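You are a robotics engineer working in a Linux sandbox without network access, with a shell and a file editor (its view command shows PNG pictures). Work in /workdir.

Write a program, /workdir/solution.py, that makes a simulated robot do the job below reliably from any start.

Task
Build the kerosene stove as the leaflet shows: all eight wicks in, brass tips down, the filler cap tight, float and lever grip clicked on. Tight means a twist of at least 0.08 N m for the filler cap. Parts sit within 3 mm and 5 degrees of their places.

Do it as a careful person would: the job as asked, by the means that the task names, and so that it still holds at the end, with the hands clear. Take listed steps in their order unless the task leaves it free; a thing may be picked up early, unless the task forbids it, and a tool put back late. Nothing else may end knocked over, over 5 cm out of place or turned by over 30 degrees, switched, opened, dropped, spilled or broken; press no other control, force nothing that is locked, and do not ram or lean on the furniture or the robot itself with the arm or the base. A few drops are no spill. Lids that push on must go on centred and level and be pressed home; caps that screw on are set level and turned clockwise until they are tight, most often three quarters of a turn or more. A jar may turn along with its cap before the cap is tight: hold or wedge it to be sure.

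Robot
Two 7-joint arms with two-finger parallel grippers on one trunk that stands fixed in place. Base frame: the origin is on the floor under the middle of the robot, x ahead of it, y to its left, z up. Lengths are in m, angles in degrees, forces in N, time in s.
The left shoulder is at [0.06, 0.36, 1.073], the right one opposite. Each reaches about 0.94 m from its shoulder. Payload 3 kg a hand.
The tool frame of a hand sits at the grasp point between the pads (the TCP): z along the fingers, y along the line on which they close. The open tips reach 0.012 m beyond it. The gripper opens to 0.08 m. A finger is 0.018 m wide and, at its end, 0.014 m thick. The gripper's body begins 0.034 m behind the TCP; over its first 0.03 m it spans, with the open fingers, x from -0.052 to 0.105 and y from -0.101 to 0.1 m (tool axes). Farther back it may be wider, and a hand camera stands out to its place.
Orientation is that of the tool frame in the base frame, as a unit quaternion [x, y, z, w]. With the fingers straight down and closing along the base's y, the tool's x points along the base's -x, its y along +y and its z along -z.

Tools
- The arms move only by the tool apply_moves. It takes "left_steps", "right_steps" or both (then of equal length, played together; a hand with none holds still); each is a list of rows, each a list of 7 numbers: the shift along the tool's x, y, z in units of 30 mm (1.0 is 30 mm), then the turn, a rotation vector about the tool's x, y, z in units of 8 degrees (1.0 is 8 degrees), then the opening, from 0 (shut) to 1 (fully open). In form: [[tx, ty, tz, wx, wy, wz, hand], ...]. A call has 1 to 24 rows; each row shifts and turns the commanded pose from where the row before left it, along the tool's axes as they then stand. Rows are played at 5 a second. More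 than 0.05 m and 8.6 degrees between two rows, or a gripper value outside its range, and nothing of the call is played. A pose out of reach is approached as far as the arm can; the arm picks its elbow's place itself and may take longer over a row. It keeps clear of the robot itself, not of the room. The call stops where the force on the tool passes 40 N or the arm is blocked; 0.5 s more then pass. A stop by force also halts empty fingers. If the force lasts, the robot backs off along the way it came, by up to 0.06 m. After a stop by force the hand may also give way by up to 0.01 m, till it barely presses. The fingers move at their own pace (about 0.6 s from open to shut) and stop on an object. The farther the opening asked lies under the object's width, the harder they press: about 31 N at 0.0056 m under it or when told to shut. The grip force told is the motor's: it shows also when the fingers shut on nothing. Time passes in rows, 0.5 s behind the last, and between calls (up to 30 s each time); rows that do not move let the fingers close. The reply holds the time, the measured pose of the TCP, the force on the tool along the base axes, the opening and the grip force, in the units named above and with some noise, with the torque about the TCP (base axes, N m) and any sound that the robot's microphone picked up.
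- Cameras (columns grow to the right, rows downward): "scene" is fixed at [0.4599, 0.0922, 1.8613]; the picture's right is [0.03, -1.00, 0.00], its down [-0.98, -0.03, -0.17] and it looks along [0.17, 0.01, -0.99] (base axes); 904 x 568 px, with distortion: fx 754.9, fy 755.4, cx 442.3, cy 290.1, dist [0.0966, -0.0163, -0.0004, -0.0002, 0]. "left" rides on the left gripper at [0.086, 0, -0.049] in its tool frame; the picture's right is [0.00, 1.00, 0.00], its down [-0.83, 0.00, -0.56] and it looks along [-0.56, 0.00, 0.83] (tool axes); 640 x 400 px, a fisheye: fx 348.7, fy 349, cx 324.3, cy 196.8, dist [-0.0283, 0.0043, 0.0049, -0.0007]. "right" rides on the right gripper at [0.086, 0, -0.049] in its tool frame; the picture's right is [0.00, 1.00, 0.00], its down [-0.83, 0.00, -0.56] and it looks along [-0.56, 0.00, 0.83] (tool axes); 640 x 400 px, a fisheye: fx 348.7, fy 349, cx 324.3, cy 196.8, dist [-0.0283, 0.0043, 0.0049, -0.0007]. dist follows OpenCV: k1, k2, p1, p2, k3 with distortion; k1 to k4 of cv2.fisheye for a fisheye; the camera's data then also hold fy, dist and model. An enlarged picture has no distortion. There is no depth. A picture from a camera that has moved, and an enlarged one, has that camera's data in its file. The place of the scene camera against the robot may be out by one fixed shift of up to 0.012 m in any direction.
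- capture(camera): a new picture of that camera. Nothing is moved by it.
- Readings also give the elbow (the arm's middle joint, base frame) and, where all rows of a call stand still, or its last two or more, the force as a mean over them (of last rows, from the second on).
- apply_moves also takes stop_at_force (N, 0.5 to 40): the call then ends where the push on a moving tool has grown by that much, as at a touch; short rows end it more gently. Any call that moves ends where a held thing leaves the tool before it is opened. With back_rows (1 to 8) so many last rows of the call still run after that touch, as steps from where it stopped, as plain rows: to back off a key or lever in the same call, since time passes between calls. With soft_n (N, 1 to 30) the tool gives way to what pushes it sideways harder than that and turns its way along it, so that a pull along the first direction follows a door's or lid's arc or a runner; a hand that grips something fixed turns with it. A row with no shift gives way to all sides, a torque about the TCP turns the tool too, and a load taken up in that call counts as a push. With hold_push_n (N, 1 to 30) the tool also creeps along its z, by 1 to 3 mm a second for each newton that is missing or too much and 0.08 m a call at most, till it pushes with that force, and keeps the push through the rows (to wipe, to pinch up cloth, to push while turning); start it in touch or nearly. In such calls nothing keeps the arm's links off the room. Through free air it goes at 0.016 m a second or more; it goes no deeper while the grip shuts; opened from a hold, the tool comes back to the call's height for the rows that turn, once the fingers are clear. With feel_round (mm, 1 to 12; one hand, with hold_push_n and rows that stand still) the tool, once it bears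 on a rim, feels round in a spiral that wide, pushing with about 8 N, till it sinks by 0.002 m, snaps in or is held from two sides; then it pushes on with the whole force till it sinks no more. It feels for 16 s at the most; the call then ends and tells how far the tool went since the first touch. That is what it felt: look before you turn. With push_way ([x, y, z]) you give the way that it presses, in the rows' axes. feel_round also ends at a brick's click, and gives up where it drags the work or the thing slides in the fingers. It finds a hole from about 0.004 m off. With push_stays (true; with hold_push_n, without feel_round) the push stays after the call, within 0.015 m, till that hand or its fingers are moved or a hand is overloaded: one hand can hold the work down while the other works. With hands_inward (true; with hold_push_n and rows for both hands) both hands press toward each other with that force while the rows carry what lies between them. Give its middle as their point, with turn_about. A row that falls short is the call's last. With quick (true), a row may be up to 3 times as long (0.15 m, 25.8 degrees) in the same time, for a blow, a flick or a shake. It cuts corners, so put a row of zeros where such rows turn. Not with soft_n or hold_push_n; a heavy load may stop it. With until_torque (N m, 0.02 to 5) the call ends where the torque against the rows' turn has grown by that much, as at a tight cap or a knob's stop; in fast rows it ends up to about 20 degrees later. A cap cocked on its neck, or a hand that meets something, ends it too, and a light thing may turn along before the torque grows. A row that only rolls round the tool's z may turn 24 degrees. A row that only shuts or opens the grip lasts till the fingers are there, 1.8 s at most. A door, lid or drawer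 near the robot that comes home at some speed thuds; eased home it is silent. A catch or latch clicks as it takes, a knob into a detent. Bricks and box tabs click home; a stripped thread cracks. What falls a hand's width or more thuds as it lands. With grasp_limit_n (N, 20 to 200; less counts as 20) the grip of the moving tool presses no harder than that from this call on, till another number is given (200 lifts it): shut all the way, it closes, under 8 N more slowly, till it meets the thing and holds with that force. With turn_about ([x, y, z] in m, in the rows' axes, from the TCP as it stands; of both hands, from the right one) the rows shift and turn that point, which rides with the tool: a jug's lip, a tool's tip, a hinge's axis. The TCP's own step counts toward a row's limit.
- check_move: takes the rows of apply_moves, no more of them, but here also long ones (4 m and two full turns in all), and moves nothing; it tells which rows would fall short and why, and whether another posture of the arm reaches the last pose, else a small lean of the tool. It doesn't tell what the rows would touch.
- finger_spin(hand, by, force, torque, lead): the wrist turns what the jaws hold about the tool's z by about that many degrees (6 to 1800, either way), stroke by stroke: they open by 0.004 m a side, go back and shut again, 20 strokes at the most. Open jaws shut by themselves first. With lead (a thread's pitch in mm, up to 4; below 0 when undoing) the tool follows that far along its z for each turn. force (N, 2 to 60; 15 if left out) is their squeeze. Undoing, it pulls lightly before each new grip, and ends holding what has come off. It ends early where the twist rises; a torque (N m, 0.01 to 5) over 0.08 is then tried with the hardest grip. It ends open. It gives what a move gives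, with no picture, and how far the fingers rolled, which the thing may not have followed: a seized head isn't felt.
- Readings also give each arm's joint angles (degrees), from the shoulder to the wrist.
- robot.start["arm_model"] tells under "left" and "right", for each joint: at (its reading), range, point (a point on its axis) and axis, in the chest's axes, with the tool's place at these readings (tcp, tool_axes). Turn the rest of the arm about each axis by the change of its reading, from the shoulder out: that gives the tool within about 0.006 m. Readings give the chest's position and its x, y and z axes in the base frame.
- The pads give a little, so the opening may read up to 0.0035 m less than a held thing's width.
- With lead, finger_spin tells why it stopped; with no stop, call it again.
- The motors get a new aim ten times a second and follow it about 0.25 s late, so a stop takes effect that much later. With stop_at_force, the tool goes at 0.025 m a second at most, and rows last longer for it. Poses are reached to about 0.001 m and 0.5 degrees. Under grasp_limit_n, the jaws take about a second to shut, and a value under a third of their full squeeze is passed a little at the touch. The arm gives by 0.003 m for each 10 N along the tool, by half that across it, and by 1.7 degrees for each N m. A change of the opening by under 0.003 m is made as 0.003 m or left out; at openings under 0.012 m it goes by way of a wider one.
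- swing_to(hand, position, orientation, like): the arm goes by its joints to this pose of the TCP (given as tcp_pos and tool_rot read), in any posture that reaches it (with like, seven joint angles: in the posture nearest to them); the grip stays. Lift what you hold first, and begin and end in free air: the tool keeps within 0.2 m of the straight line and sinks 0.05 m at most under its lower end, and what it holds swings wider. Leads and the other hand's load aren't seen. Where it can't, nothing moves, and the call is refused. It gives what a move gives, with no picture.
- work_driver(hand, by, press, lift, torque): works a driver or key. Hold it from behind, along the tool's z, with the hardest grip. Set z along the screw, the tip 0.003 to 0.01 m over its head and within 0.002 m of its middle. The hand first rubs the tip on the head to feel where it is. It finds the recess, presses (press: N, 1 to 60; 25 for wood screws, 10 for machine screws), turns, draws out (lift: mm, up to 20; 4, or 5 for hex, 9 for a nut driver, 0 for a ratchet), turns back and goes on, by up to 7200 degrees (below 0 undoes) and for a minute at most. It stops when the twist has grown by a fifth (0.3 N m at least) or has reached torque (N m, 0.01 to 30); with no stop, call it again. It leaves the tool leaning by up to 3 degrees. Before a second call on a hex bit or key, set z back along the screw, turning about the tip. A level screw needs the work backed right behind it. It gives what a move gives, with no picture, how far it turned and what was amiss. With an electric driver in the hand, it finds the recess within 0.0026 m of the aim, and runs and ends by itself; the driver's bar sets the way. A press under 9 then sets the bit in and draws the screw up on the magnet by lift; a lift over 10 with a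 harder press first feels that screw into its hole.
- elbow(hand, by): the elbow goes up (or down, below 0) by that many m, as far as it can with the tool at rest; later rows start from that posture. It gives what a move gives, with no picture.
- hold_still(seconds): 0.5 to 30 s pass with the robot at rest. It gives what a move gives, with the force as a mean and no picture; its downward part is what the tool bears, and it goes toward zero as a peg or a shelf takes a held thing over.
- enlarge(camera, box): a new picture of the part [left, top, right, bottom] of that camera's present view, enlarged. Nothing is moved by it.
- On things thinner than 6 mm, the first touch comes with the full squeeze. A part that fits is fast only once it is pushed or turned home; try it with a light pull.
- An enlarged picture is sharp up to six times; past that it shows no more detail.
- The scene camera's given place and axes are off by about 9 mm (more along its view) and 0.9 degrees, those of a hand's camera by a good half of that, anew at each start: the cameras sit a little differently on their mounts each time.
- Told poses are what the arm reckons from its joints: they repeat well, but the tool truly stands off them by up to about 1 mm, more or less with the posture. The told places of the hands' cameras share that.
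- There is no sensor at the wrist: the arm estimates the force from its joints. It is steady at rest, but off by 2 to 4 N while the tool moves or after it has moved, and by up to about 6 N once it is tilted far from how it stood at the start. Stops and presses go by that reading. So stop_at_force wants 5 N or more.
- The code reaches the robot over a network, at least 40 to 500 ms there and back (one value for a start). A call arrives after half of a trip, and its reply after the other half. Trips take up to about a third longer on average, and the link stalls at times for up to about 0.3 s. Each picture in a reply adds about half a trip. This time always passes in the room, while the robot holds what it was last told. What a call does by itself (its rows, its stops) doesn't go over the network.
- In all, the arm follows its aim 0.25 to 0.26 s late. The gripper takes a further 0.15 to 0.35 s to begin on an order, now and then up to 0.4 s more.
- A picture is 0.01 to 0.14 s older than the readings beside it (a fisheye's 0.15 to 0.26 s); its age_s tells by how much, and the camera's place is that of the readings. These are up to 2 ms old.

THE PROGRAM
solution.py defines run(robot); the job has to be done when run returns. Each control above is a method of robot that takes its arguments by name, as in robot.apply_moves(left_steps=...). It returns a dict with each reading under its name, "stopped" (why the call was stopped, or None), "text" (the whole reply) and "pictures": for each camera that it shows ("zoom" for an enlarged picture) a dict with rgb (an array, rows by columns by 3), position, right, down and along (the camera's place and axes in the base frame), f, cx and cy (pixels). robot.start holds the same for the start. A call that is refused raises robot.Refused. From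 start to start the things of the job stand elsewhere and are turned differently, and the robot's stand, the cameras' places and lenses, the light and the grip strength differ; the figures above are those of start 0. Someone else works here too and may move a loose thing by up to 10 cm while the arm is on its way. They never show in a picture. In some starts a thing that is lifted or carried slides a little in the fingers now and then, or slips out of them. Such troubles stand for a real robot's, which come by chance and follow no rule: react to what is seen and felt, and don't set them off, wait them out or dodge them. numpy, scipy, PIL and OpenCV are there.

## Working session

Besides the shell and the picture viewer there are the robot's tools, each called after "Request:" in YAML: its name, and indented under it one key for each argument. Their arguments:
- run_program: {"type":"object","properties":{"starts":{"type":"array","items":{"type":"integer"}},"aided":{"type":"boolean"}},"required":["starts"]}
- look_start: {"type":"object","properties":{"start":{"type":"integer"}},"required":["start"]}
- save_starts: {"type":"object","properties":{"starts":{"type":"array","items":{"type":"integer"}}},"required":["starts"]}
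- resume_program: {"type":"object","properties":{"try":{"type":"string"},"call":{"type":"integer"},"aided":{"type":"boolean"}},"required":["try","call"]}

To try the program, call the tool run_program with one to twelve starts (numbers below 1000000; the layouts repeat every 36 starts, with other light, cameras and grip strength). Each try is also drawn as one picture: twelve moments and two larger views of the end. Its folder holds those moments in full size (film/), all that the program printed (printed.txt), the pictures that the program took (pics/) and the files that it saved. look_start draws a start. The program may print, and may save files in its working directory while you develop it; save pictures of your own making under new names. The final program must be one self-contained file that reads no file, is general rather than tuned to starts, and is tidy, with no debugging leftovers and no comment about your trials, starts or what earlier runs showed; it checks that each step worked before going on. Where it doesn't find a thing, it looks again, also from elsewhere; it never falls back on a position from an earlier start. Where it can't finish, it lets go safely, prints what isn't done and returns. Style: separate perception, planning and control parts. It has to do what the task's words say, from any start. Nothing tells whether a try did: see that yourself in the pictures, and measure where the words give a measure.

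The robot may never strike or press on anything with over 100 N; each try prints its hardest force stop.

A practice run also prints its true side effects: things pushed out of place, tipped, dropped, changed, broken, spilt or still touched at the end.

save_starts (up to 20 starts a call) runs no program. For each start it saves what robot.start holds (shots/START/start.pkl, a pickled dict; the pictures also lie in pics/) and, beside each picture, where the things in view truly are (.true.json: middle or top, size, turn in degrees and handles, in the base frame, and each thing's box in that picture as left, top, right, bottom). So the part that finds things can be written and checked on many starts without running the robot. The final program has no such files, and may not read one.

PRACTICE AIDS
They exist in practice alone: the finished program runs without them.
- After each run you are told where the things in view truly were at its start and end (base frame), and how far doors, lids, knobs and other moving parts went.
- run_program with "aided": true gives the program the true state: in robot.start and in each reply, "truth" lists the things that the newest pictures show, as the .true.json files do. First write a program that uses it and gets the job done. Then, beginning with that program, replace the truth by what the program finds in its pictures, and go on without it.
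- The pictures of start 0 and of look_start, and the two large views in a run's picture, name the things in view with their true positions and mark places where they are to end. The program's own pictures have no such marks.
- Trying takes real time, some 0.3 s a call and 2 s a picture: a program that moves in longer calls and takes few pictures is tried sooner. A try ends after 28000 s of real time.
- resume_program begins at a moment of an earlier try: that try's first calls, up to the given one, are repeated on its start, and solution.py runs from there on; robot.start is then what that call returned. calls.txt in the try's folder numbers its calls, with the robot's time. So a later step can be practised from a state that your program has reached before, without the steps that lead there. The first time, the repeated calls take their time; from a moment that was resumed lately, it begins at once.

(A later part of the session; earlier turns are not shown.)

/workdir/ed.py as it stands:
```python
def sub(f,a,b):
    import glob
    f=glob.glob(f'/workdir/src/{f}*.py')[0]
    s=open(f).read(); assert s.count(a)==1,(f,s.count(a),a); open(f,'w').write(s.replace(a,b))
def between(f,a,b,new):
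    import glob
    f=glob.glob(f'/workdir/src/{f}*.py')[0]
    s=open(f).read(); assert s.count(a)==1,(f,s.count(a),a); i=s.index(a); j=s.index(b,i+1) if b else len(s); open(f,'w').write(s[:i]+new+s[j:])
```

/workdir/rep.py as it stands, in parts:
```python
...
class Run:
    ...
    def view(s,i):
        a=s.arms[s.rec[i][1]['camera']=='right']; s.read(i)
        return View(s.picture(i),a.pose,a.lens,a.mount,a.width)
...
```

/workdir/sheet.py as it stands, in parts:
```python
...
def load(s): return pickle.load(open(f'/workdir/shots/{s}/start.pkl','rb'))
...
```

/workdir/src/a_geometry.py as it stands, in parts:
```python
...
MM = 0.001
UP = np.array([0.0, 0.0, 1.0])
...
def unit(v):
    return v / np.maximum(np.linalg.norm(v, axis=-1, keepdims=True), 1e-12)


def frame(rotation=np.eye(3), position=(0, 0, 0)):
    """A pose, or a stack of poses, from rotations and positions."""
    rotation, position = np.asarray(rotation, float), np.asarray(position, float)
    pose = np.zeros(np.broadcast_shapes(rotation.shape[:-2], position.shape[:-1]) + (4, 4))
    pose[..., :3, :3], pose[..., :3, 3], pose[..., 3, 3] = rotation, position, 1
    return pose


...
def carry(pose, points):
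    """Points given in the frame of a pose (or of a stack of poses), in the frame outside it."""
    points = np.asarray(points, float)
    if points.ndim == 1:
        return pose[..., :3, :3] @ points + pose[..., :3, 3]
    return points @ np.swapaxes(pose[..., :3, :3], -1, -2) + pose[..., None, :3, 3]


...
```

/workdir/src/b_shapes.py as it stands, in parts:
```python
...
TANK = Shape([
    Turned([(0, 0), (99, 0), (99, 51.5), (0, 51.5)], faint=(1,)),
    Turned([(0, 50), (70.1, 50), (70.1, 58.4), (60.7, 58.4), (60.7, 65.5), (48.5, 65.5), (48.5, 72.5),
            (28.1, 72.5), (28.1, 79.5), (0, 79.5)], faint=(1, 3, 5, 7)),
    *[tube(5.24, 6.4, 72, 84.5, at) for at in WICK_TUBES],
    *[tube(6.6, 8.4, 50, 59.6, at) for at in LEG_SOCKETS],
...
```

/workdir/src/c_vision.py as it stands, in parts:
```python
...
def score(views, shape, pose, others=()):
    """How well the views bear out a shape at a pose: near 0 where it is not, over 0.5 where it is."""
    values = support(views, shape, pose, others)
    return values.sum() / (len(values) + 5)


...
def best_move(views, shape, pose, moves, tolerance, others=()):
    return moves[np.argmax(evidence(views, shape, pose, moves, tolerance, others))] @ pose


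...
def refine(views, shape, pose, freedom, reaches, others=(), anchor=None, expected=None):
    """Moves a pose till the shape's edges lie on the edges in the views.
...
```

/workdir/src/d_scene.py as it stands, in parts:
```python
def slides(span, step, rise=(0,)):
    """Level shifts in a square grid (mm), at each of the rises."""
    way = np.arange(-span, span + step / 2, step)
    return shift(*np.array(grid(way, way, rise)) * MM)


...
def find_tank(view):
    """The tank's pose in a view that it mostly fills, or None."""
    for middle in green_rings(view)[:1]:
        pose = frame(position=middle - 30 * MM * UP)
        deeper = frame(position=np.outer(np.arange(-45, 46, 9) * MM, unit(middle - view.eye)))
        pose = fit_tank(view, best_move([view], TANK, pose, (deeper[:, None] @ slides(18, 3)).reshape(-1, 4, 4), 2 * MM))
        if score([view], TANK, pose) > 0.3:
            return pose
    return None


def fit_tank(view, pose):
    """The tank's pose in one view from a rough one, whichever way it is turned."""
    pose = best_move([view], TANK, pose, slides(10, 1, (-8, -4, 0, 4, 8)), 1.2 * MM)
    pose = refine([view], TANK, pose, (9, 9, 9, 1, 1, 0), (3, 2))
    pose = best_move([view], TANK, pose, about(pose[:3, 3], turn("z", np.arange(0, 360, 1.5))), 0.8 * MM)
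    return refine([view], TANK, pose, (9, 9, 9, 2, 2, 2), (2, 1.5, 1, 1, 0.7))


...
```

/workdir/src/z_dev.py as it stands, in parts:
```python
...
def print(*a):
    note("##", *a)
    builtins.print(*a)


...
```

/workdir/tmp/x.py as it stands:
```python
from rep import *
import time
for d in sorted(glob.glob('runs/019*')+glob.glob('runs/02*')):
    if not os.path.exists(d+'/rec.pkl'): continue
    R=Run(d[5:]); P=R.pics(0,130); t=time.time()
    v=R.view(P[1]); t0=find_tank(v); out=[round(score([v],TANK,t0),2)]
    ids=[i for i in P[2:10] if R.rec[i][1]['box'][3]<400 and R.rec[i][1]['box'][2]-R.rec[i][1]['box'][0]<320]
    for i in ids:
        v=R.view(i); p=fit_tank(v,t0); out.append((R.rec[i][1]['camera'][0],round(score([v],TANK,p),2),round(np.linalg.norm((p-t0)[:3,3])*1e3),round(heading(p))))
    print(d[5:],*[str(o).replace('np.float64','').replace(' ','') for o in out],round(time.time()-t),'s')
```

```bash
cd /workdir; grep -v '^ ' runs/021_start116/log.txt | cut -c1-180 | grep -v "^TANK\|^VIEWS" | head -60; grep -v '^ ' runs/021_start121/log.txt | cut -c1-180 | grep -n "pot stand\|jacket\|##" | head -40
```

```text
CAL right [-0.6, 1.5, -0.9, -0.5, -0.1, 0.2] [790.3, -30.0, 750.6, 0.0, 0.0, 0.3] 0.51 True
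CAL left [5.2, -4.5, -6.2, -0.1, 0.4, -0.3] [790.1, -30.0, 750.3, 0.0, 0.0, -0.3] 0.46 True
FOUND mat [0.7] [0] [734.6, -31.25, 750.56] 
FOUND wick block [0.81, 0.36, 0.5, 0.21, 0.48, 0.23] [0, 0, 0, 0, 0, 0] [640.55, 174.67, 773.21] 
FOUND pot stand [0.83, 0.2] [0, 0] [777.08, 318.22, 820.46] [true1: err [1.1, -1.8, -0.5] tilt 0 vs 0.0]
FOUND heat jacket [0.84, 0.34, 0.3] [0, 0, 0] [778.1, -431.16, 791.56] [true1: err [1.1, -0.2, -0.4] tilt 0 vs 0.0]
FOUND outer sleeve [0.85, 0.07] [0, 0] [820.31, -220.16, 794.06] [true1: err [0.3, -0.2, 0.1] tilt 0 vs 0.0]
FOUND flame plate [0.87, 0.45, 0.27] [0, 0, 0] [590.73, -367.83, 760.56] [true1: err [1.7, -1.8, -0.4] tilt 0 vs 0.0]
FOUND inner sleeve [0.85, 0.22, 0.07, 0.13] [0, 0, 0, 0] [613.96, -241.22, 795.56] [true1: err [1.0, -1.2, -0.4] tilt 0 vs 0.0]
FOUND lever grip [0.92, 0.68, 0.92, 0.92, 0.92, 0.92] [0, 178, 0, 0, 0, 0] [581.31, -119.81, 762.06] [true1: err [0.3, 0.2, 0.1] tilt 0 vs 0.0]
FOUND filler cap [0.76, 0.42, 0.76, 0.77, 0.76, 0.77] [0, 177, 0, 0, 0, 0] [640.65, 270.92, 757.56] [true1: err [0.6, -0.1, -0.4] tilt 0 vs 0.0]
FOUND float [0.82, 0.82, 0.82, 0.82, 0.82, 0.82] [0, 0, 0, 0, 0, 0] [640.4, -109.91, 765.06] [true1: err [0.4, 0.1, 0.1] tilt 0 vs 0.2]
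MOVE lever grip lever grip left 1.8 -40/20>-20/20 final=True
CONFIRM lever grip 0.92 () moved [-0.2, -0.3, -0.0] by 0.0 yaw -0.0 [true1: err [0.1, -0.1, 0.1] tilt 0 vs 0.0]
HELD lever grip 0.82 (2,) moved [-0.7, 0.2, 0.4] by 0.2 yaw 0.0 [true1: err [0.1, -0.4, 0.1] tilt 1 vs 0.6]
PRESSED -3.4 [-3.9, 1.1, 19.9] True
SEAT lever grip 0.85 (2,) moved [-0.4, -0.3, -0.5] by 0.4 yaw 159.6 [true1: err [-0.1, -0.4, -1.1] tilt 0 vs 1.0]
DONE lever grip [-0.19, 0.1, -1.25] 1.0 True
MOVE float float right 1.4 -135/-10>180/-10 final=True
CONFIRM float 0.02 () moved [0.1, 4.2, 0.0] by 0.0 yaw -0.0 [true1: err [-49.5, 76.3, 0.1] tilt 180 vs 0.2]
## Taking stock: the float is no longer where it was
FOUND float [0.87, 0.45, 0.41, 0.44, 0.37, 0.41] [180, 28, 7, 28, 24, 24] [690.04, -182.5, 764.47] [true1: err [0.0, -0.5, -0.5] tilt 180 vs 179.9]
MOVE float inner sleeve left 1.7 120/-10>180/-10 final=False
CONFIRM inner sleeve 0.86 () moved [0.0, 1.1, 0.0] by 0.0 yaw -0.0 [true1: err [1.0, -0.1, -0.4] tilt 0 vs 0.0]
HELD inner sleeve 0.48 (2,) moved [-0.1, 0.0, 0.1] by 0.1 yaw 0.0 [true1: err [0.5, 0.7, 0.4] tilt 1 vs 0.2]
FOUND inner sleeve [0.83] [0] [604.1, 373.4, 795.56] [true1: err [0.1, 0.4, -0.4] tilt 0 vs 0.0]
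MOVE float SHOVE right 1.4 [-70.0, 0.0, 0.0] -90/12 w0.08
CONFIRM float 0.9 () moved [-0.1, 0.5, 0.0] by 0.0 yaw -0.0 [true1: err [-0.0, 0.0, -0.5] tilt 180 vs 179.9]
FOUND float [0.86, 0.41, 0.4, 0.4, 0.42, 0.42] [179, 20, 24, 22, 13, 27] [621.15, -182.31, 764.73] [true1: err [0.2, -0.3, -0.3] tilt 180 vs 179.4]
MOVE float outer sleeve right 6.0 -170/-40>-170/-40 final=False
CONFIRM outer sleeve 0.86 () moved [-0.4, 0.3, 0.0] by 0.0 yaw -0.0 [true1: err [-0.1, 0.2, 0.1] tilt 0 vs 0.0]
HELD outer sleeve 0.86 (2,) moved [-0.1, -0.2, 0.1] by 0.3 yaw -0.1 [true1: err [-0.3, -0.1, 0.6] tilt 0 vs 0.2]
FOUND outer sleeve [0.83] [0] [816.22, 163.52, 794.06] [true1: err [0.2, -0.5, 0.1] tilt 0 vs 0.0]
MOVE float None
MOVE filler cap pot stand left 1.0 175/-0>-150/0 final=False
CONFIRM pot stand 0.83 () moved [-1.6, 1.2, 0.0] by 0.0 yaw 0.2 [true1: err [-0.6, 0.4, -0.5] tilt 0 vs 0.0]
HELD pot stand 0.6 (2,) moved [-2.1, -0.6, -2.3] by 0.5 yaw -0.1 [true1: err [-1.6, -1.2, -2.7] tilt 1 vs 0.8]
FOUND pot stand [0.2] [0] None 
FOUND pot stand [0.87, 0.13, 0.06, 0.06, 0.09, 0.16] [5, 0, 0, 0, 0, 0] [824.63, 440.07, 813.06] [true1: err [0.6, -0.9, -0.9] tilt 5 vs 5.0]
MOVE float None
MOVE filler cap SHOVE left 3.8 [-35.0, 0.0, 0.0] 90/-20 w0.08
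CONFIRM filler cap 0.76 () moved [-0.8, -0.2, -0.0] by 0.0 yaw 0.0 [true1: err [-0.2, -0.3, -0.4] tilt 0 vs 0.0]
FOUND filler cap [0.45, 0.75, 0.75, 0.75, 0.75, 0.75] [177, 0, 0, 0, 0, 0] [606.31, 270.98, 757.56] [true1: err [0.3, -0.0, -0.4] tilt 0 vs 0.0]
MOVE float None
MOVE filler cap SHOVE left 2.7 [33.81, 9.06, 0.0] -75/12 w0.08
CONFIRM filler cap 0.69 () moved [0.2, 0.8, -0.0] by 0.0 yaw 0.0 [true1: err [0.5, 0.8, -0.4] tilt 0 vs 0.0]
FOUND filler cap [0.46, 0.76, 0.76, 0.76, 0.76, 0.76] [179, 0, 0, 0, 0, 0] [640.93, 278.62, 757.56] [true1: err [0.9, -0.4, -0.4] tilt 0 vs 0.0]
MOVE float None
MOVE filler cap None
## Taking stock: there is no way to take the float to its place
MOVE float None
MOVE filler cap None
## Taking stock: there is no way to take the float to its place
MOVE float None
MOVE filler cap None
## Taking stock: there is no way to take the float to its place
MOVE float None
MOVE filler cap None
## Taking stock: there is no way to take the float to its place
MOVE float None
5:FOUND pot stand [0.83] [0] [684.89, 302.33, 820.59] [true1: err [-0.1, 0.3, -0.4] tilt 0 vs 0.0]
6:FOUND heat jacket [0.79, 0.31] [0, 0] [660.41, -380.88, 791.69] [true1: err [0.4, -0.9, -0.3] tilt 0 vs 0.0]
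137:MOVE heat jacket heat jacket right 1.8 -40/-0>-40/-0 final=True
138:CONFIRM heat jacket 0.83 () moved [-0.7, 0.2, 0.0] by 0.0 yaw -0.0 [true1: err [-0.3, -0.6, -0.3] tilt 0 vs 0.0]
140:HELD heat jacket 0.85 (1,) moved [0.9, -0.4, 0.1] by 0.3 yaw 0.6 [true1: err [-0.5, -0.1, 0.5] tilt 1 vs 0.6]
142:HELD heat jacket 0.84 (1,) moved [-3.4, 3.1, 0.8] by 7.7 yaw 0.8 [true1: err [1.0, -0.5, 1.1] tilt 8 vs 7.7]
144:HELD heat jacket 0.88 (1,) moved [0.1, 0.2, -0.3] by 0.2 yaw -0.0 [true1: err [0.6, 0.0, 0.6] tilt 0 vs 0.3]
146:HELD heat jacket 0.86 (1,) moved [-3.6, 2.9, -0.5] by 7.0 yaw -0.3 [true1: err [0.7, -0.6, 0.7] tilt 7 vs 6.7]
148:HELD heat jacket 0.9 (1,) moved [-0.1, 0.1, 0.1] by 0.1 yaw -0.1 [true1: err [0.6, -0.0, 0.5] tilt 1 vs 0.3]
149:## Taking stock: the heat jacket meets something on its way down
150:FOUND pot stand [0.79, 0.26, 0.18, 0.22] [0, 0, 0, 0] [578.46, 110.83, 820.59] [true1: err [0.5, -1.2, -0.4] tilt 0 vs 0.0]
151:MOVE heat jacket heat jacket right 1.9 -60/0>-0/-0 final=True
152:CONFIRM heat jacket 0.5 () moved [-5.1, 0.1, -0.0] by 0.0 yaw 0.0 [true1: err [0.3, -1.1, 5.7] tilt 0 vs 0.3]
153:## Planning anew: the heat jacket has shifted
154:MOVE heat jacket heat jacket right 1.7 -60/0>-0/-0 final=True
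155:CONFIRM heat jacket 0.47 () moved [-1.2, -0.9, -0.0] by 0.0 yaw -0.0 [true1: err [-1.0, -2.0, 5.7] tilt 0 vs 0.3]
157:HELD heat jacket 0.86 (2,) moved [-1.5, -1.6, -7.3] by 2.1 yaw -0.2 [true1: err [0.5, -0.1, 0.3] tilt 2 vs 2.0]
159:HELD heat jacket 0.86 (2,) moved [-2.2, -0.1, 0.2] by 3.3 yaw -0.2 [true1: err [0.2, -0.5, 0.5] tilt 4 vs 3.4]
161:HELD heat jacket 0.87 (2,) moved [0.0, -0.0, 0.2] by 0.2 yaw -0.1 [true1: err [0.4, 0.1, 0.6] tilt 0 vs 0.1]
163:HELD heat jacket 0.84 (2,) moved [-1.6, 0.5, 1.0] by 2.1 yaw 0.1 [true1: err [0.5, 0.2, 0.2] tilt 2 vs 2.3]
165:HELD heat jacket 0.87 (2,) moved [0.4, -0.7, -1.1] by 0.9 yaw -0.2 [true1: err [0.3, 0.3, 1.1] tilt 1 vs 0.9]
166:## Taking stock: the heat jacket meets something on its way down
167:MOVE heat jacket heat jacket right 1.9 -60/0>-0/-0 final=True
168:CONFIRM heat jacket 0.51 () moved [-3.5, -0.2, -0.0] by 0.0 yaw 0.0 [true1: err [0.0, -1.0, 6.1] tilt 0 vs 0.3]
169:## Planning anew: the heat jacket has shifted
170:MOVE heat jacket heat jacket right 1.7 -60/0>-0/-0 final=True
171:CONFIRM heat jacket 0.51 () moved [0.4, 0.2, -0.0] by 0.0 yaw 0.0 [true1: err [0.4, -0.8, 6.1] tilt 0 vs 0.3]
172:## Taking stock: the fingers did not close on the heat jacket
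173:MOVE heat jacket heat jacket right 1.9 -40/0>20/-0 final=True
174:CONFIRM heat jacket 0.45 () moved [0.3, -1.4, -0.0] by 0.0 yaw 0.0 [true1: err [-0.3, -1.2, 6.1] tilt 0 vs 0.3]
176:HELD heat jacket 0.87 (2,) moved [-0.8, -2.7, -8.8] by 2.9 yaw -0.3 [true1: err [0.9, 0.2, 0.5] tilt 3 vs 2.8]
178:HELD heat jacket 0.86 (2,) moved [-0.5, -0.3, -0.4] by 0.7 yaw -0.0 [true1: err [0.4, 0.1, 0.4] tilt 1 vs 0.7]
180:HELD heat jacket 0.85 (2,) moved [0.1, -0.1, -0.2] by 0.2 yaw 0.0 [true1: err [0.8, -0.1, 0.1] tilt 0 vs 0.3]
182:HELD heat jacket 0.86 (2,) moved [-0.1, -0.1, -0.1] by 0.3 yaw -0.1 [true1: err [-0.2, 0.4, 0.6] tilt 0 vs 0.4]
184:HELD heat jacket 0.87 (2,) moved [-0.1, -0.3, -0.3] by 0.3 yaw 0.1 [true1: err [0.1, -0.0, 0.3] tilt 1 vs 0.6]
185:## Taking stock: the heat jacket meets something on its way down
186:MOVE heat jacket heat jacket right 1.9 -40/0>20/-0 final=True
187:CONFIRM heat jacket 0.41 () moved [-1.1, -2.3, -0.0] by 0.0 yaw -0.0 [true1: err [0.2, -2.3, 6.5] tilt 0 vs 0.4]
188:## Planning anew: the heat jacket has shifted
189:MOVE heat jacket heat jacket right 1.8 -40/0>20/-0 final=True
```

```bash
cd /workdir; python - <<'EOF'
from ed import *
sub('d','''    pose = best_move([view], TANK, pose, slides(10, 1, (-8, -4, 0, 4, 8)), 1.2 * MM)
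    pose = refine(''','''    way = unit(carry(pose, TANK.middle) - view.eye)
    for span, step, depths in ((33, 3, np.arange(-45, 46, 9)), (5, 1, (-8, -4, 0, 4, 8))):
        moves = frame(position=np.outer(depths, way) * MM)[:, None] @ slides(span, step)
        pose = best_move([view], TANK, pose, moves.reshape(-1, 4, 4), (0.8 + 0.4 * step) * MM)
    pose = refine(''')
between('d','''        pose = frame(position=middle - 30 * MM * UP)''','''        if score([view], TANK, pose) > 0.3''','''        pose = fit_tank(view, frame(position=middle - 30 * MM * UP))
''')
EOF
python < tmp/x.py
```

```text
019_start37 0.83 ('r',(0.77),5,0) ('r',(0.86),8,0) ('r',(0.9),8,0) ('l',(0.83),6,0) ('l',(0.81),9,0) ('l',(0.9),6,0) 4 s
019_start38 0.87 ('r',(0.82),2,0) ('r',(0.84),1,0) ('r',(0.87),1,0) ('l',(0.84),4,0) ('l',(0.79),4,0) ('l',(0.89),6,0) 4 s
019_start52 0.87 ('r',(0.8),4,0) ('r',(0.82),17,0) ('r',(0.89),17,0) ('r',(0.81),17,0) ('l',(0.85),11,0) ('l',(0.82),11,0) 4 s
019_start69 0.89 ('r',(0.83),3,0) ('r',(0.84),16,0) ('r',(0.88),17,0) ('l',(0.85),8,0) ('l',(0.79),16,0) ('l',(0.9),17,0) 4 s
020_start73 0.81 ('r',(0.77),3,0) ('r',(0.79),6,0) ('r',(0.9),11,0) ('l',(0.82),5,0) ('l',(0.8),5,0) ('l',(0.9),12,0) 3 s
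020_start76 0.82 ('r',(0.8),4,0) ('r',(0.83),15,0) ('r',(0.85),15,0) ('l',(0.86),16,0) ('l',(0.79),13,0) ('l',(0.9),12,0) 3 s
020_start81 0.82 ('r',(0.8),6,0) ('r',(0.82),8,0) ('r',(0.92),5,0) ('l',(0.79),6,1) ('l',(0.74),6,1) ('l',(0.9),7,1) 3 s
020_start90 0.86 ('r',(0.81),4,0) ('r',(0.83),7,0) ('r',(0.9),5,0) ('l',(0.83),8,0) ('l',(0.79),12,0) ('l',(0.9),9,0) 3 s
020_start98 0.87 ('r',(0.83),2,1) ('r',(0.84),14,1) ('r',(0.9),12,1) ('l',(0.87),13,1) ('l',(0.85),11,1) ('l',(0.91),12,0) 3 s
021_start108 0.85 ('r',(0.73),4,0) ('r',(0.8),8,0) ('r',(0.9),9,0) ('l',(0.85),7,0) ('l',(0.82),3,0) ('l',(0.92),3,0) 3 s
021_start110 0.86 ('r',(0.82),7,0) ('r',(0.83),15,0) ('r',(0.88),16,0) ('l',(0.85),16,0) ('l',(0.83),16,0) ('l',(0.9),10,0) 3 s
021_start111 0.87 ('r',(0.83),3,0) ('r',(0.84),25,0) ('r',(0.91),26,0) ('r',(0.84),24,0) ('r',(0.84),23,0) ('r',(0.83),25,0) 3 s
021_start113 0.83 ('r',(0.81),2,0) ('r',(0.83),8,0) ('r',(0.92),12,0) ('l',(0.84),12,0) ('l',(0.82),9,0) ('l',(0.9),8,0) 3 s
021_start114 0.86 ('r',(0.8),7,-1) ('r',(0.84),19,-1) ('r',(0.86),21,0) ('r',(0.82),19,-1) ('r',(0.83),13,-1) ('r',(0.83),13,-1) 3 s
021_start115 0.85 ('r',(0.77),2,0) ('r',(0.82),9,0) ('r',(0.9),8,0) ('l',(0.82),10,1) ('l',(0.78),9,1) ('l',(0.9),6,1) 3 s
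021_start116 0.86 ('r',(0.84),6,1) ('r',(0.86),5,1) ('r',(0.92),8,1) ('l',(0.84),15,-1) ('l',(0.81),17,-1) ('l',(0.92),13,0) 3 s
021_start119 0.85 ('r',(0.81),2,0) ('r',(0.83),2,0) ('r',(0.9),3,0) ('l',(0.84),9,-1) ('l',(0.79),11,-1) ('l',(0.9),11,-1) 3 s
021_start121 0.82 ('r',(0.8),2,0) ('r',(0.82),7,1) ('r',(0.86),7,0) ('l',(0.82),7,0) ('l',(0.75),5,0) ('l',(0.89),6,0) 3 s
```

```bash
cd /workdir; cat > hist.py <<'EOF'
"""python hist.py RUN NAME [min move mm] [from] [to]: how a thing truly moved during an aided run"""
import sys,pickle,numpy as np
rec=pickle.load(open(f'runs/{sys.argv[1]}/rec.pkl','rb')); name=sys.argv[2]; tol=float(sys.argv[3]) if len(sys.argv)>3 else 1.5
a,b=(list(map(int,sys.argv[4:6]))+[0,10**6][len(sys.argv[4:6]):])
last=None
for i,r in enumerate(rec):
    if not isinstance(r[2],dict) or not a<=i<=b: continue
    ts=[t for t in (r[2].get('truth') or []) if name in t['name']]
    if not ts or name=='wick' and len(ts)<8: continue
    w=np.median([t['centre'] for t in ts],0)*1e3 if name=='wick' else np.array(ts[0]['centre'])*1e3
    if last is None or np.abs(w-last).max()>tol: print(i,r[0],r[2].get('t'),w.round(),'tilt',ts[0]['tilt'],'yaw',ts[0]['yaw']); last=w
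EOF
python hist.py 021_start121 stand; echo; python hist.py 021_start116 float | head -4; echo; python hist.py 021_start114 stand; echo; python hist.py 021_start113 jacket; echo;  python hist.py 021_start115 wick 0.5 0 330; echo; python hist.py 021_start119 stand
```

```text
0 start 0.0 [685. 302. 821.] tilt 0 yaw -41.0
190 apply_moves 415.1 [634. 255. 821.] tilt 0 yaw -41.0
766 apply_moves 1207.7 [578. 112. 821.] tilt 0 yaw 31.0

0 start 0.0 [ 640. -110.  765.] tilt 0 yaw -90.0
151 apply_moves 352.3 [ 676. -163.  765.] tilt 180 yaw 157.0
152 apply_moves 354.0 [ 690. -182.  765.] tilt 180 yaw 157.0
242 apply_moves 559.1 [ 621. -182.  765.] tilt 180 yaw 146.0

0 start 0.0 [704. 205. 821.] tilt 0 yaw 22.0
1056 apply_moves 2024.1 [703. 206. 840.] tilt 0 yaw 22.0
1058 apply_moves 2027.0 [684. 256. 821.] tilt 0 yaw 22.0
1094 apply_moves 2094.2 [683. 256. 839.] tilt 0 yaw 21.0
1096 apply_moves 2098.1 [ 684.  258. 1007.] tilt 0 yaw 21.0
1097 apply_moves 2101.1 [ 689.  -77. 1009.] tilt 1 yaw 28.0
1098 apply_moves 2106.6 [689. -77. 898.] tilt 0 yaw 28.0
1105 apply_moves 2117.5 [688. -79. 894.] tilt 0 yaw 28.0
1106 apply_moves 2119.2 [688. -78. 884.] tilt 0 yaw 29.0
1107 apply_moves 2120.5 [689. -78. 880.] tilt 0 yaw 29.0
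1108 apply_moves 2121.8 [688. -78. 876.] tilt 0 yaw 29.0
1109 apply_moves 2123.4 [688. -78. 873.] tilt 0 yaw 29.0

0 start 0.0 [ 810. -280.  792.] tilt 0 yaw -90.0
821 apply_moves 1490.5 [ 810. -279.  809.] tilt 1 yaw -89.0
823 apply_moves 1494.0 [ 810. -280.  978.] tilt 1 yaw -89.0
824 apply_moves 1496.7 [789.  69. 979.] tilt 1 yaw -80.0
825 apply_moves 1498.7 [789.  69. 955.] tilt 1 yaw -80.0
832 apply_moves 1507.4 [789.  70. 952.] tilt 0 yaw -80.0
833 apply_moves 1509.0 [789.  70. 942.] tilt 0 yaw -80.0
834 apply_moves 1512.6 [790.  70. 881.] tilt 0 yaw -80.0
835 apply_moves 1514.2 [790.  70. 876.] tilt 0 yaw -80.0
836 apply_moves 1515.9 [789.  70. 850.] tilt 0 yaw -80.0

0 start 0.0 [540.  75. 797.] tilt 0 yaw -90.0

0 start 0.0 [653. 285. 821.] tilt 0 yaw -90.0
882 apply_moves 1411.5 [638. 347. 821.] tilt 0 yaw -88.0
921 apply_moves 1469.5 [637. 348. 839.] tilt 0 yaw -88.0
923 apply_moves 1472.6 [ 636.  348. 1007.] tilt 0 yaw -88.0
924 apply_moves 1475.2 [ 639.   21. 1009.] tilt 1 yaw -91.0
925 apply_moves 1480.3 [639.  22. 897.] tilt 0 yaw -91.0
932 apply_moves 1487.4 [640.  22. 894.] tilt 0 yaw -91.0
933 apply_moves 1488.8 [640.  22. 882.] tilt 0 yaw -90.0
935 apply_moves 1491.1 [640.  22. 875.] tilt 0 yaw -90.0
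936 apply_moves 1492.4 [639.  21. 873.] tilt 0 yaw -91.0
```

```bash
cd /workdir; L(){ awk -v a=$2 -v b=$3 '/^  [0-9]/{n=$1} n>=a&&n<=b' runs/$1/log.txt | grep -v "STOCK\|LIKEL" | cut -c1-210; }; L 021_start114 1048 1060; echo; L 021_start121 186 192; echo;  L 021_start121 758 768; echo; L 021_start113 772 786; echo; L 021_start116 148 153; cat > L.sh <<'EOF'
#!/bin/bash
awk -v a=$2 -v b=$3 '/^  [0-9]/{n=$1} n>=a&&n<=b' /workdir/runs/$1/log.txt | grep -v "STOCK\|LIKEL" | cut -c1-${4:-210}
EOF
chmod +x L.sh
```

```text
  1048 apply l  n15 t2010.3 [0.6783, 0.2699, 0.9198] yaw22 tilt-0 q[1, 24, 8, 110, -4, 47, -147] F[-3.0, -1.2, 2.1] Tz0.03 w0.06   
  1050 enlar l {'box': [238, 0, 640, 392]}    
CONFIRM pot stand 0.82 () moved [0.2, -0.2, 0.0] by 0.0 yaw -0.1 [true1: err [0.1, -0.4, -1.1] tilt 0 vs 0.0]
  1051 apply l {'stop_at_force': 12} n1 t2014.1 [0.6791, 0.271, 0.9167] yaw22 tilt-0 q[1, 24, 8, 110, -4, 47, -147] F[-2.1, -1.0, 1.0] Tz0.03 w0.06   
  1052 apply l {'stop_at_force': 12} n3 t2015.8 [0.6794, 0.2706, 0.9056] yaw22 tilt0 q[1, 25, 8, 110, -5, 45, -147] F[-2.4, 0.3, 1.8] Tz-0.03 w0.06   
  1053 apply l {'stop_at_force': 12} n4 t2018.0 [0.6789, 0.2702, 0.8871] yaw22 tilt-0 q[1, 27, 8, 110, -5, 43, -147] F[-3.8, -0.2, 2.0] Tz0.13 w0.06   
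  1054 apply l {'stop_at_force': 12} n3 t2019.7 [0.6788, 0.2703, 0.8827] yaw22 tilt-0 q[1, 27, 8, 110, -5, 43, -147] F[-3.7, -0.2, 1.5] Tz0.05 w0.06   
  1055 apply l  n1 t2022.0 [0.6784, 0.2709, 0.8828] yaw22 tilt0 q[1, 27, 8, 111, -6, 42, -146] F[-7.0, 0.0, 3.5] Tz0.02 w0.0461   
  1056 apply l  n3 t2024.1 [0.6788, 0.2707, 0.9012] yaw22 tilt-0 q[0, 25, 8, 110, -5, 44, -147] F[-2.2, 0.2, -3.6] Tz-0.07 w0.0461   
  1058 apply l  n10 t2027.0 [0.6781, 0.2703, 0.9781] yaw22 tilt0 q[0, 19, 10, 108, -4, 53, -147] F[-2.2, 0.6, 1.5] Tz-0.04 w0.0 STOP stopped in row 5 (left hand): the held thing left the tool; the commanded pos
## Taking stock: the pot stand has slipped out of the fingers
  1060 apply l  n10 t2030.8 [0.5435, 0.086, 1.1046] yaw-30 tilt34 q[15, -12, 15, 140, 9, 18, -187] F[-0.2, 1.3, 0.3] Tz0.04 w0.0   

  186 apply l  n4 t408.9 [0.4882, 0.3973, 0.9665] yaw135 tilt-2 q[1, -12, -6, 149, 1, 41, -51] F[0.0, 0.3, 0.8] Tz0.01 w0.0752   
  188 enlar l {'box': [222, 44, 432, 253]}    
  190 apply l  n15 t415.1 [0.5533, 0.3968, 0.949] yaw30 tilt10 q[6, -2, -10, 143, -10, 30, -145] F[-2.4, -1.4, 2.5] Tz-0.05 w0.0752   
  192 enlar l {'box': [221, 118, 431, 328]}    
FOUND inner sleeve [0.81] [0] [513.64, 373.7, 795.69] [true1: err [0.6, -0.3, -0.3] tilt 0 vs 0.0]
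MOVE float float right 6.3 -11/12>171/12 final=False

  758 apply l {'stop_at_force': 12} n1 t1194.7 [0.5139, 0.373, 0.867] yaw130 tilt-0 q[-2, 6, 0, 146, 0, 27, -52] F[-0.8, 0.9, 3.4] Tz0.11 w0.08   
  759 apply l {'stop_at_force': 12} n3 t1196.1 [0.5137, 0.3734, 0.8561] yaw130 tilt0 q[-2, 8, 0, 147, -1, 25, -51] F[-1.5, 0.0, 1.5] Tz0.07 w0.08   
  760 apply l {'stop_at_force': 12} n4 t1197.7 [0.5137, 0.3737, 0.8388] yaw130 tilt0 q[-2, 11, 0, 146, 0, 23, -52] F[0.0, 0.3, 4.6] Tz0.02 w0.08   
  761 apply l {'stop_at_force': 12} n3 t1199.0 [0.5135, 0.3733, 0.8337] yaw130 tilt0 q[-2, 12, 0, 146, 0, 22, -52] F[-1.4, 0.6, 3.7] Tz-0.02 w0.08   
  762 apply l  n1 t1200.9 [0.5133, 0.3729, 0.8337] yaw130 tilt0 q[-2, 12, 0, 146, 0, 22, -51] F[-1.6, 0.7, 2.7] Tz-0.06 w0.0642   
  763 apply l  n3 t1202.3 [0.5137, 0.3734, 0.8524] yaw130 tilt0 q[-2, 9, 0, 146, 0, 25, -51] F[-2.2, -0.5, -0.7] Tz-0.06 w0.0642   
  765 apply l  n7 t1204.8 [0.5134, 0.3728, 0.9607] yaw130 tilt0 q[-2, -6, 0, 144, 0, 42, -51] F[-1.2, -0.2, -0.3] Tz-0.07 w0.0642   
  766 apply l  n11 t1207.7 [0.6382, -0.0329, 0.9604] yaw140 tilt-0 q[23, 33, 14, 89, -8, 59, -1] F[-0.8, 1.9, 2.6] Tz0.0 w0.0641   
  767 apply l {'stop_at_force': 15} n3 t1209.1 [0.6381, -0.0322, 0.9475] yaw140 tilt-0 q[23, 34, 14, 89, -9, 58, -1] F[0.3, -0.8, 2.4] Tz0.07 w0.0641   

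  772 apply r  n1 t1403.5 [0.7487, 0.1032, 0.9398] yaw-131 tilt-20 q[28, 52, 8, 65, -2, 44, -16] F[-1.6, -0.9, 0.0] Tz0.07 w0.0141   cpu1.9
  774 apply r  n1 t1405.2 [0.7484, 0.1031, 0.9481] yaw-131 tilt-20 q[28, 51, 9, 65, -2, 45, -16] F[-1.6, -1.2, 0.8] Tz0.11 w0.0141   
  775 apply r  n9 t1408.0 [0.7989, -0.2168, 0.9474] yaw-170 tilt-10 q[13, 38, -3, 84, 3, 48, -1] F[-1.0, 0.1, 0.7] Tz0.13 w0.0141   
  776 apply r  n8 t1410.5 [0.7994, -0.2161, 0.8634] yaw-170 tilt-10 q[13, 45, -3, 85, 3, 40, -1] F[-0.9, -0.2, 1.8] Tz0.32 w0.0141   
  778 enlar r {'box': [0, 0, 360, 382]}    
CONFIRM heat jacket 0.8 () moved [-0.2, -1.2, 0.0] by 0.0 yaw 0.0 [true1: err [0.6, -0.6, -0.6] tilt 0 vs 0.0]
  779 apply r {'stop_at_force': 12} n1 t1414.0 [0.7989, -0.2179, 0.8592] yaw-170 tilt-10 q[13, 46, -3, 85, 3, 40, 0] F[-1.2, -0.1, 1.1] Tz0.32 w0.0141   
  780 apply r {'stop_at_force': 12} n3 t1415.6 [0.7987, -0.2177, 0.8497] yaw-170 tilt-10 q[13, 47, -3, 84, 3, 39, -1] F[-1.8, -0.1, 1.7] Tz0.33 w0.0141   
  781 apply r {'stop_at_force': 12} n3 t1417.1 [0.7993, -0.2175, 0.8414] yaw-170 tilt-10 q[13, 48, -2, 84, 3, 38, -1] F[-0.7, -0.1, 1.5] Tz0.4 w0.0141   
  782 apply r {'stop_at_force': 12} n3 t1418.7 [0.7991, -0.217, 0.8351] yaw-170 tilt-10 q[13, 48, -3, 84, 3, 38, -1] F[0.1, -0.8, 1.3] Tz0.28 w0.0141   
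  783 apply r  n1 t1420.1 [0.7989, -0.2171, 0.8352] yaw-170 tilt-10 q[13, 48, -3, 84, 3, 38, 0] F[-0.9, -1.2, 1.9] Tz0.14 w0.0007   
  784 apply r  n1 t1421.4 [0.799, -0.217, 0.8353] yaw-170 tilt-10 q[13, 48, -3, 84, 3, 38, 0] F[-0.2, -1.3, 2.1] Tz0.19 w0.0141   
## Taking stock: the fingers did not close on the heat jacket
  785 apply r {'stop_at_force': 15} n18 t1428.2 [0.7985, -0.2171, 0.98] yaw-170 tilt-10 q[13, 36, -3, 82, 2, 51, 0] F[-1.5, -1.2, 0.6] Tz0.18 w0.0141   
  786 apply r  n11 t1432.2 [0.4399, -0.4584, 1.0907] yaw-120 tilt-28 q[-4, -32, -20, 149, 20, 59, -91] F[0.7, -0.8, 0.1] Tz0.13 w0.0141   

  148 apply l  n1 t344.4 [0.4399, 0.4614, 1.0884] yaw120 tilt-28 q[-38, -30, 10, 147, 37, 66, -105] F[2.3, 1.1, -1.9] Tz-0.02 w0.08   
  149 apply r  n1 t346.0 [0.4394, -0.4598, 1.0906] yaw-120 tilt-28 q[-7, -32, -17, 149, 22, 59, -93] F[1.7, 0.2, 0.9] Tz0.03 w0.0344   
  151 apply r  n23 t352.3 [0.6393, -0.1094, 0.8229] yaw-135 tilt-10 q[24, 32, -1, 116, 11, 23, -31] F[1.1, -0.1, 2.4] Tz-0.09 w0.0344   
  152 apply r  n3 t354.0 [0.639, -0.1092, 0.8104] yaw-135 tilt-10 q[24, 34, -1, 115, 11, 22, -32] F[2.3, 0.8, 1.6] Tz0.04 w0.0344   
```

```bash
cd /workdir; cat > events.py <<'EOF'
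"""python events.py GLOB: moves of things that no hand held, and slides in the fingers, in aided runs"""
import sys,pickle,numpy as np,glob,os,re
NAMES=['lever grip','oil float','filler cap']+['stove wick']*8+['inner sleeve','outer sleeve','heat jacket','flame plate','pot stand']
for d in sorted(sum([glob.glob('runs/'+a) for a in sys.argv[1:]],[])):
    if not os.path.exists(d+'/rec.pkl'): continue
    rec=pickle.load(open(d+'/rec.pkl','rb')); st=pickle.load(open(d+'/state.pkl','rb')); last={}; out=[]; heldat={}
    for i,r in enumerate(rec):
        if not isinstance(r[2],dict): continue
        for a in (st.get(i) or {'arms':[]})['arms']:
            if a[2] is not None: heldat[NAMES[a[2]-3]]=i
        if 'left_tcp_pos' not in r[2]: continue
        for t in r[2].get('truth') or []:
            n=t['name']; c=np.array(t['centre'])*1e3
            if n=='stove wick': continue
            near=min(np.linalg.norm(np.array(r[2][h+'_tcp_pos'])*1e3-c) for h in ('left','right'))
            if n in last and np.linalg.norm(c-last[n][0])>6 and i-heldat.get(n,-9)>1 and near>38: out.append(f"{n}@{i} {np.linalg.norm(c-last[n][0]):.0f}mm hand{near:.0f} tilt{last[n][1]}>{t['tilt']}")
            last[n]=(c,t['tilt'])
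    for l in open(d+'/log.txt'):
        m=re.match(r'HELD (\D+) [\d.]+ \S+ moved \[(.*?)\] by ([\d.]+)',l)
        if m and (np.linalg.norm(eval(m[2]))>2.6 or float(m[3])>3): out.append(f"HELD {m[1]} [{m[2]}] {m[3]}")
        if 'left the tool' in l: out.append('SLIP '+l.split()[0])
    print(d[5:],' | '.join(out[:7]))
EOF
python events.py '019*' '02*'
```

```text
019_start37 pot stand@107 56mm hand100 tilt0>0
019_start38 
019_start52 HELD heat jacket [-2.1, 0.8, -11.3] 3.8
019_start69 pot stand@68 88mm hand122 tilt0>0 | pot stand@73 7mm hand122 tilt0>2 | pot stand@77 7mm hand207 tilt2>0 | pot stand@92 75mm hand156 tilt0>3 | lever grip@246 35mm hand67 tilt0>0
020_start73 HELD wick [2.4, -1.0, 0.6] 0.1
020_start76 
020_start81 HELD float [0.5, -0.3, 1.1] 4.5
020_start90 
020_start98 lever grip@173 49mm hand67 tilt0>0 | HELD pot stand [-0.7, 0.3, -3.6] 1.6
021_start108 
021_start110 
021_start111 
021_start113 
021_start114 SLIP 1058
021_start115 HELD float [0.4, -0.7, -4.0] 0.4
021_start116 oil float@151 64mm hand87 tilt0>180 | oil float@152 24mm hand100 tilt180>180 | filler cap@338 34mm hand70 tilt0>0 | filler cap@368 35mm hand70 tilt0>0 | HELD pot stand [-2.1, -0.6, -2.3] 0.5
021_start119 pot stand@882 64mm hand102 tilt0>0
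021_start121 pot stand@190 69mm hand207 tilt0>0 | pot stand@766 153mm hand210 tilt0>0 | HELD lever grip [1.2, -1.5, 0.0] 8.0 | HELD inner sleeve [-3.4, 2.7, 0.5] 5.6 | HELD heat jacket [-3.4, 3.1, 0.8] 7.7 | HELD heat jacket [-3.6, 2.9, -0.5] 7.0 | HELD heat jacket [-1.5, -1.6, -7.3] 2.1
```

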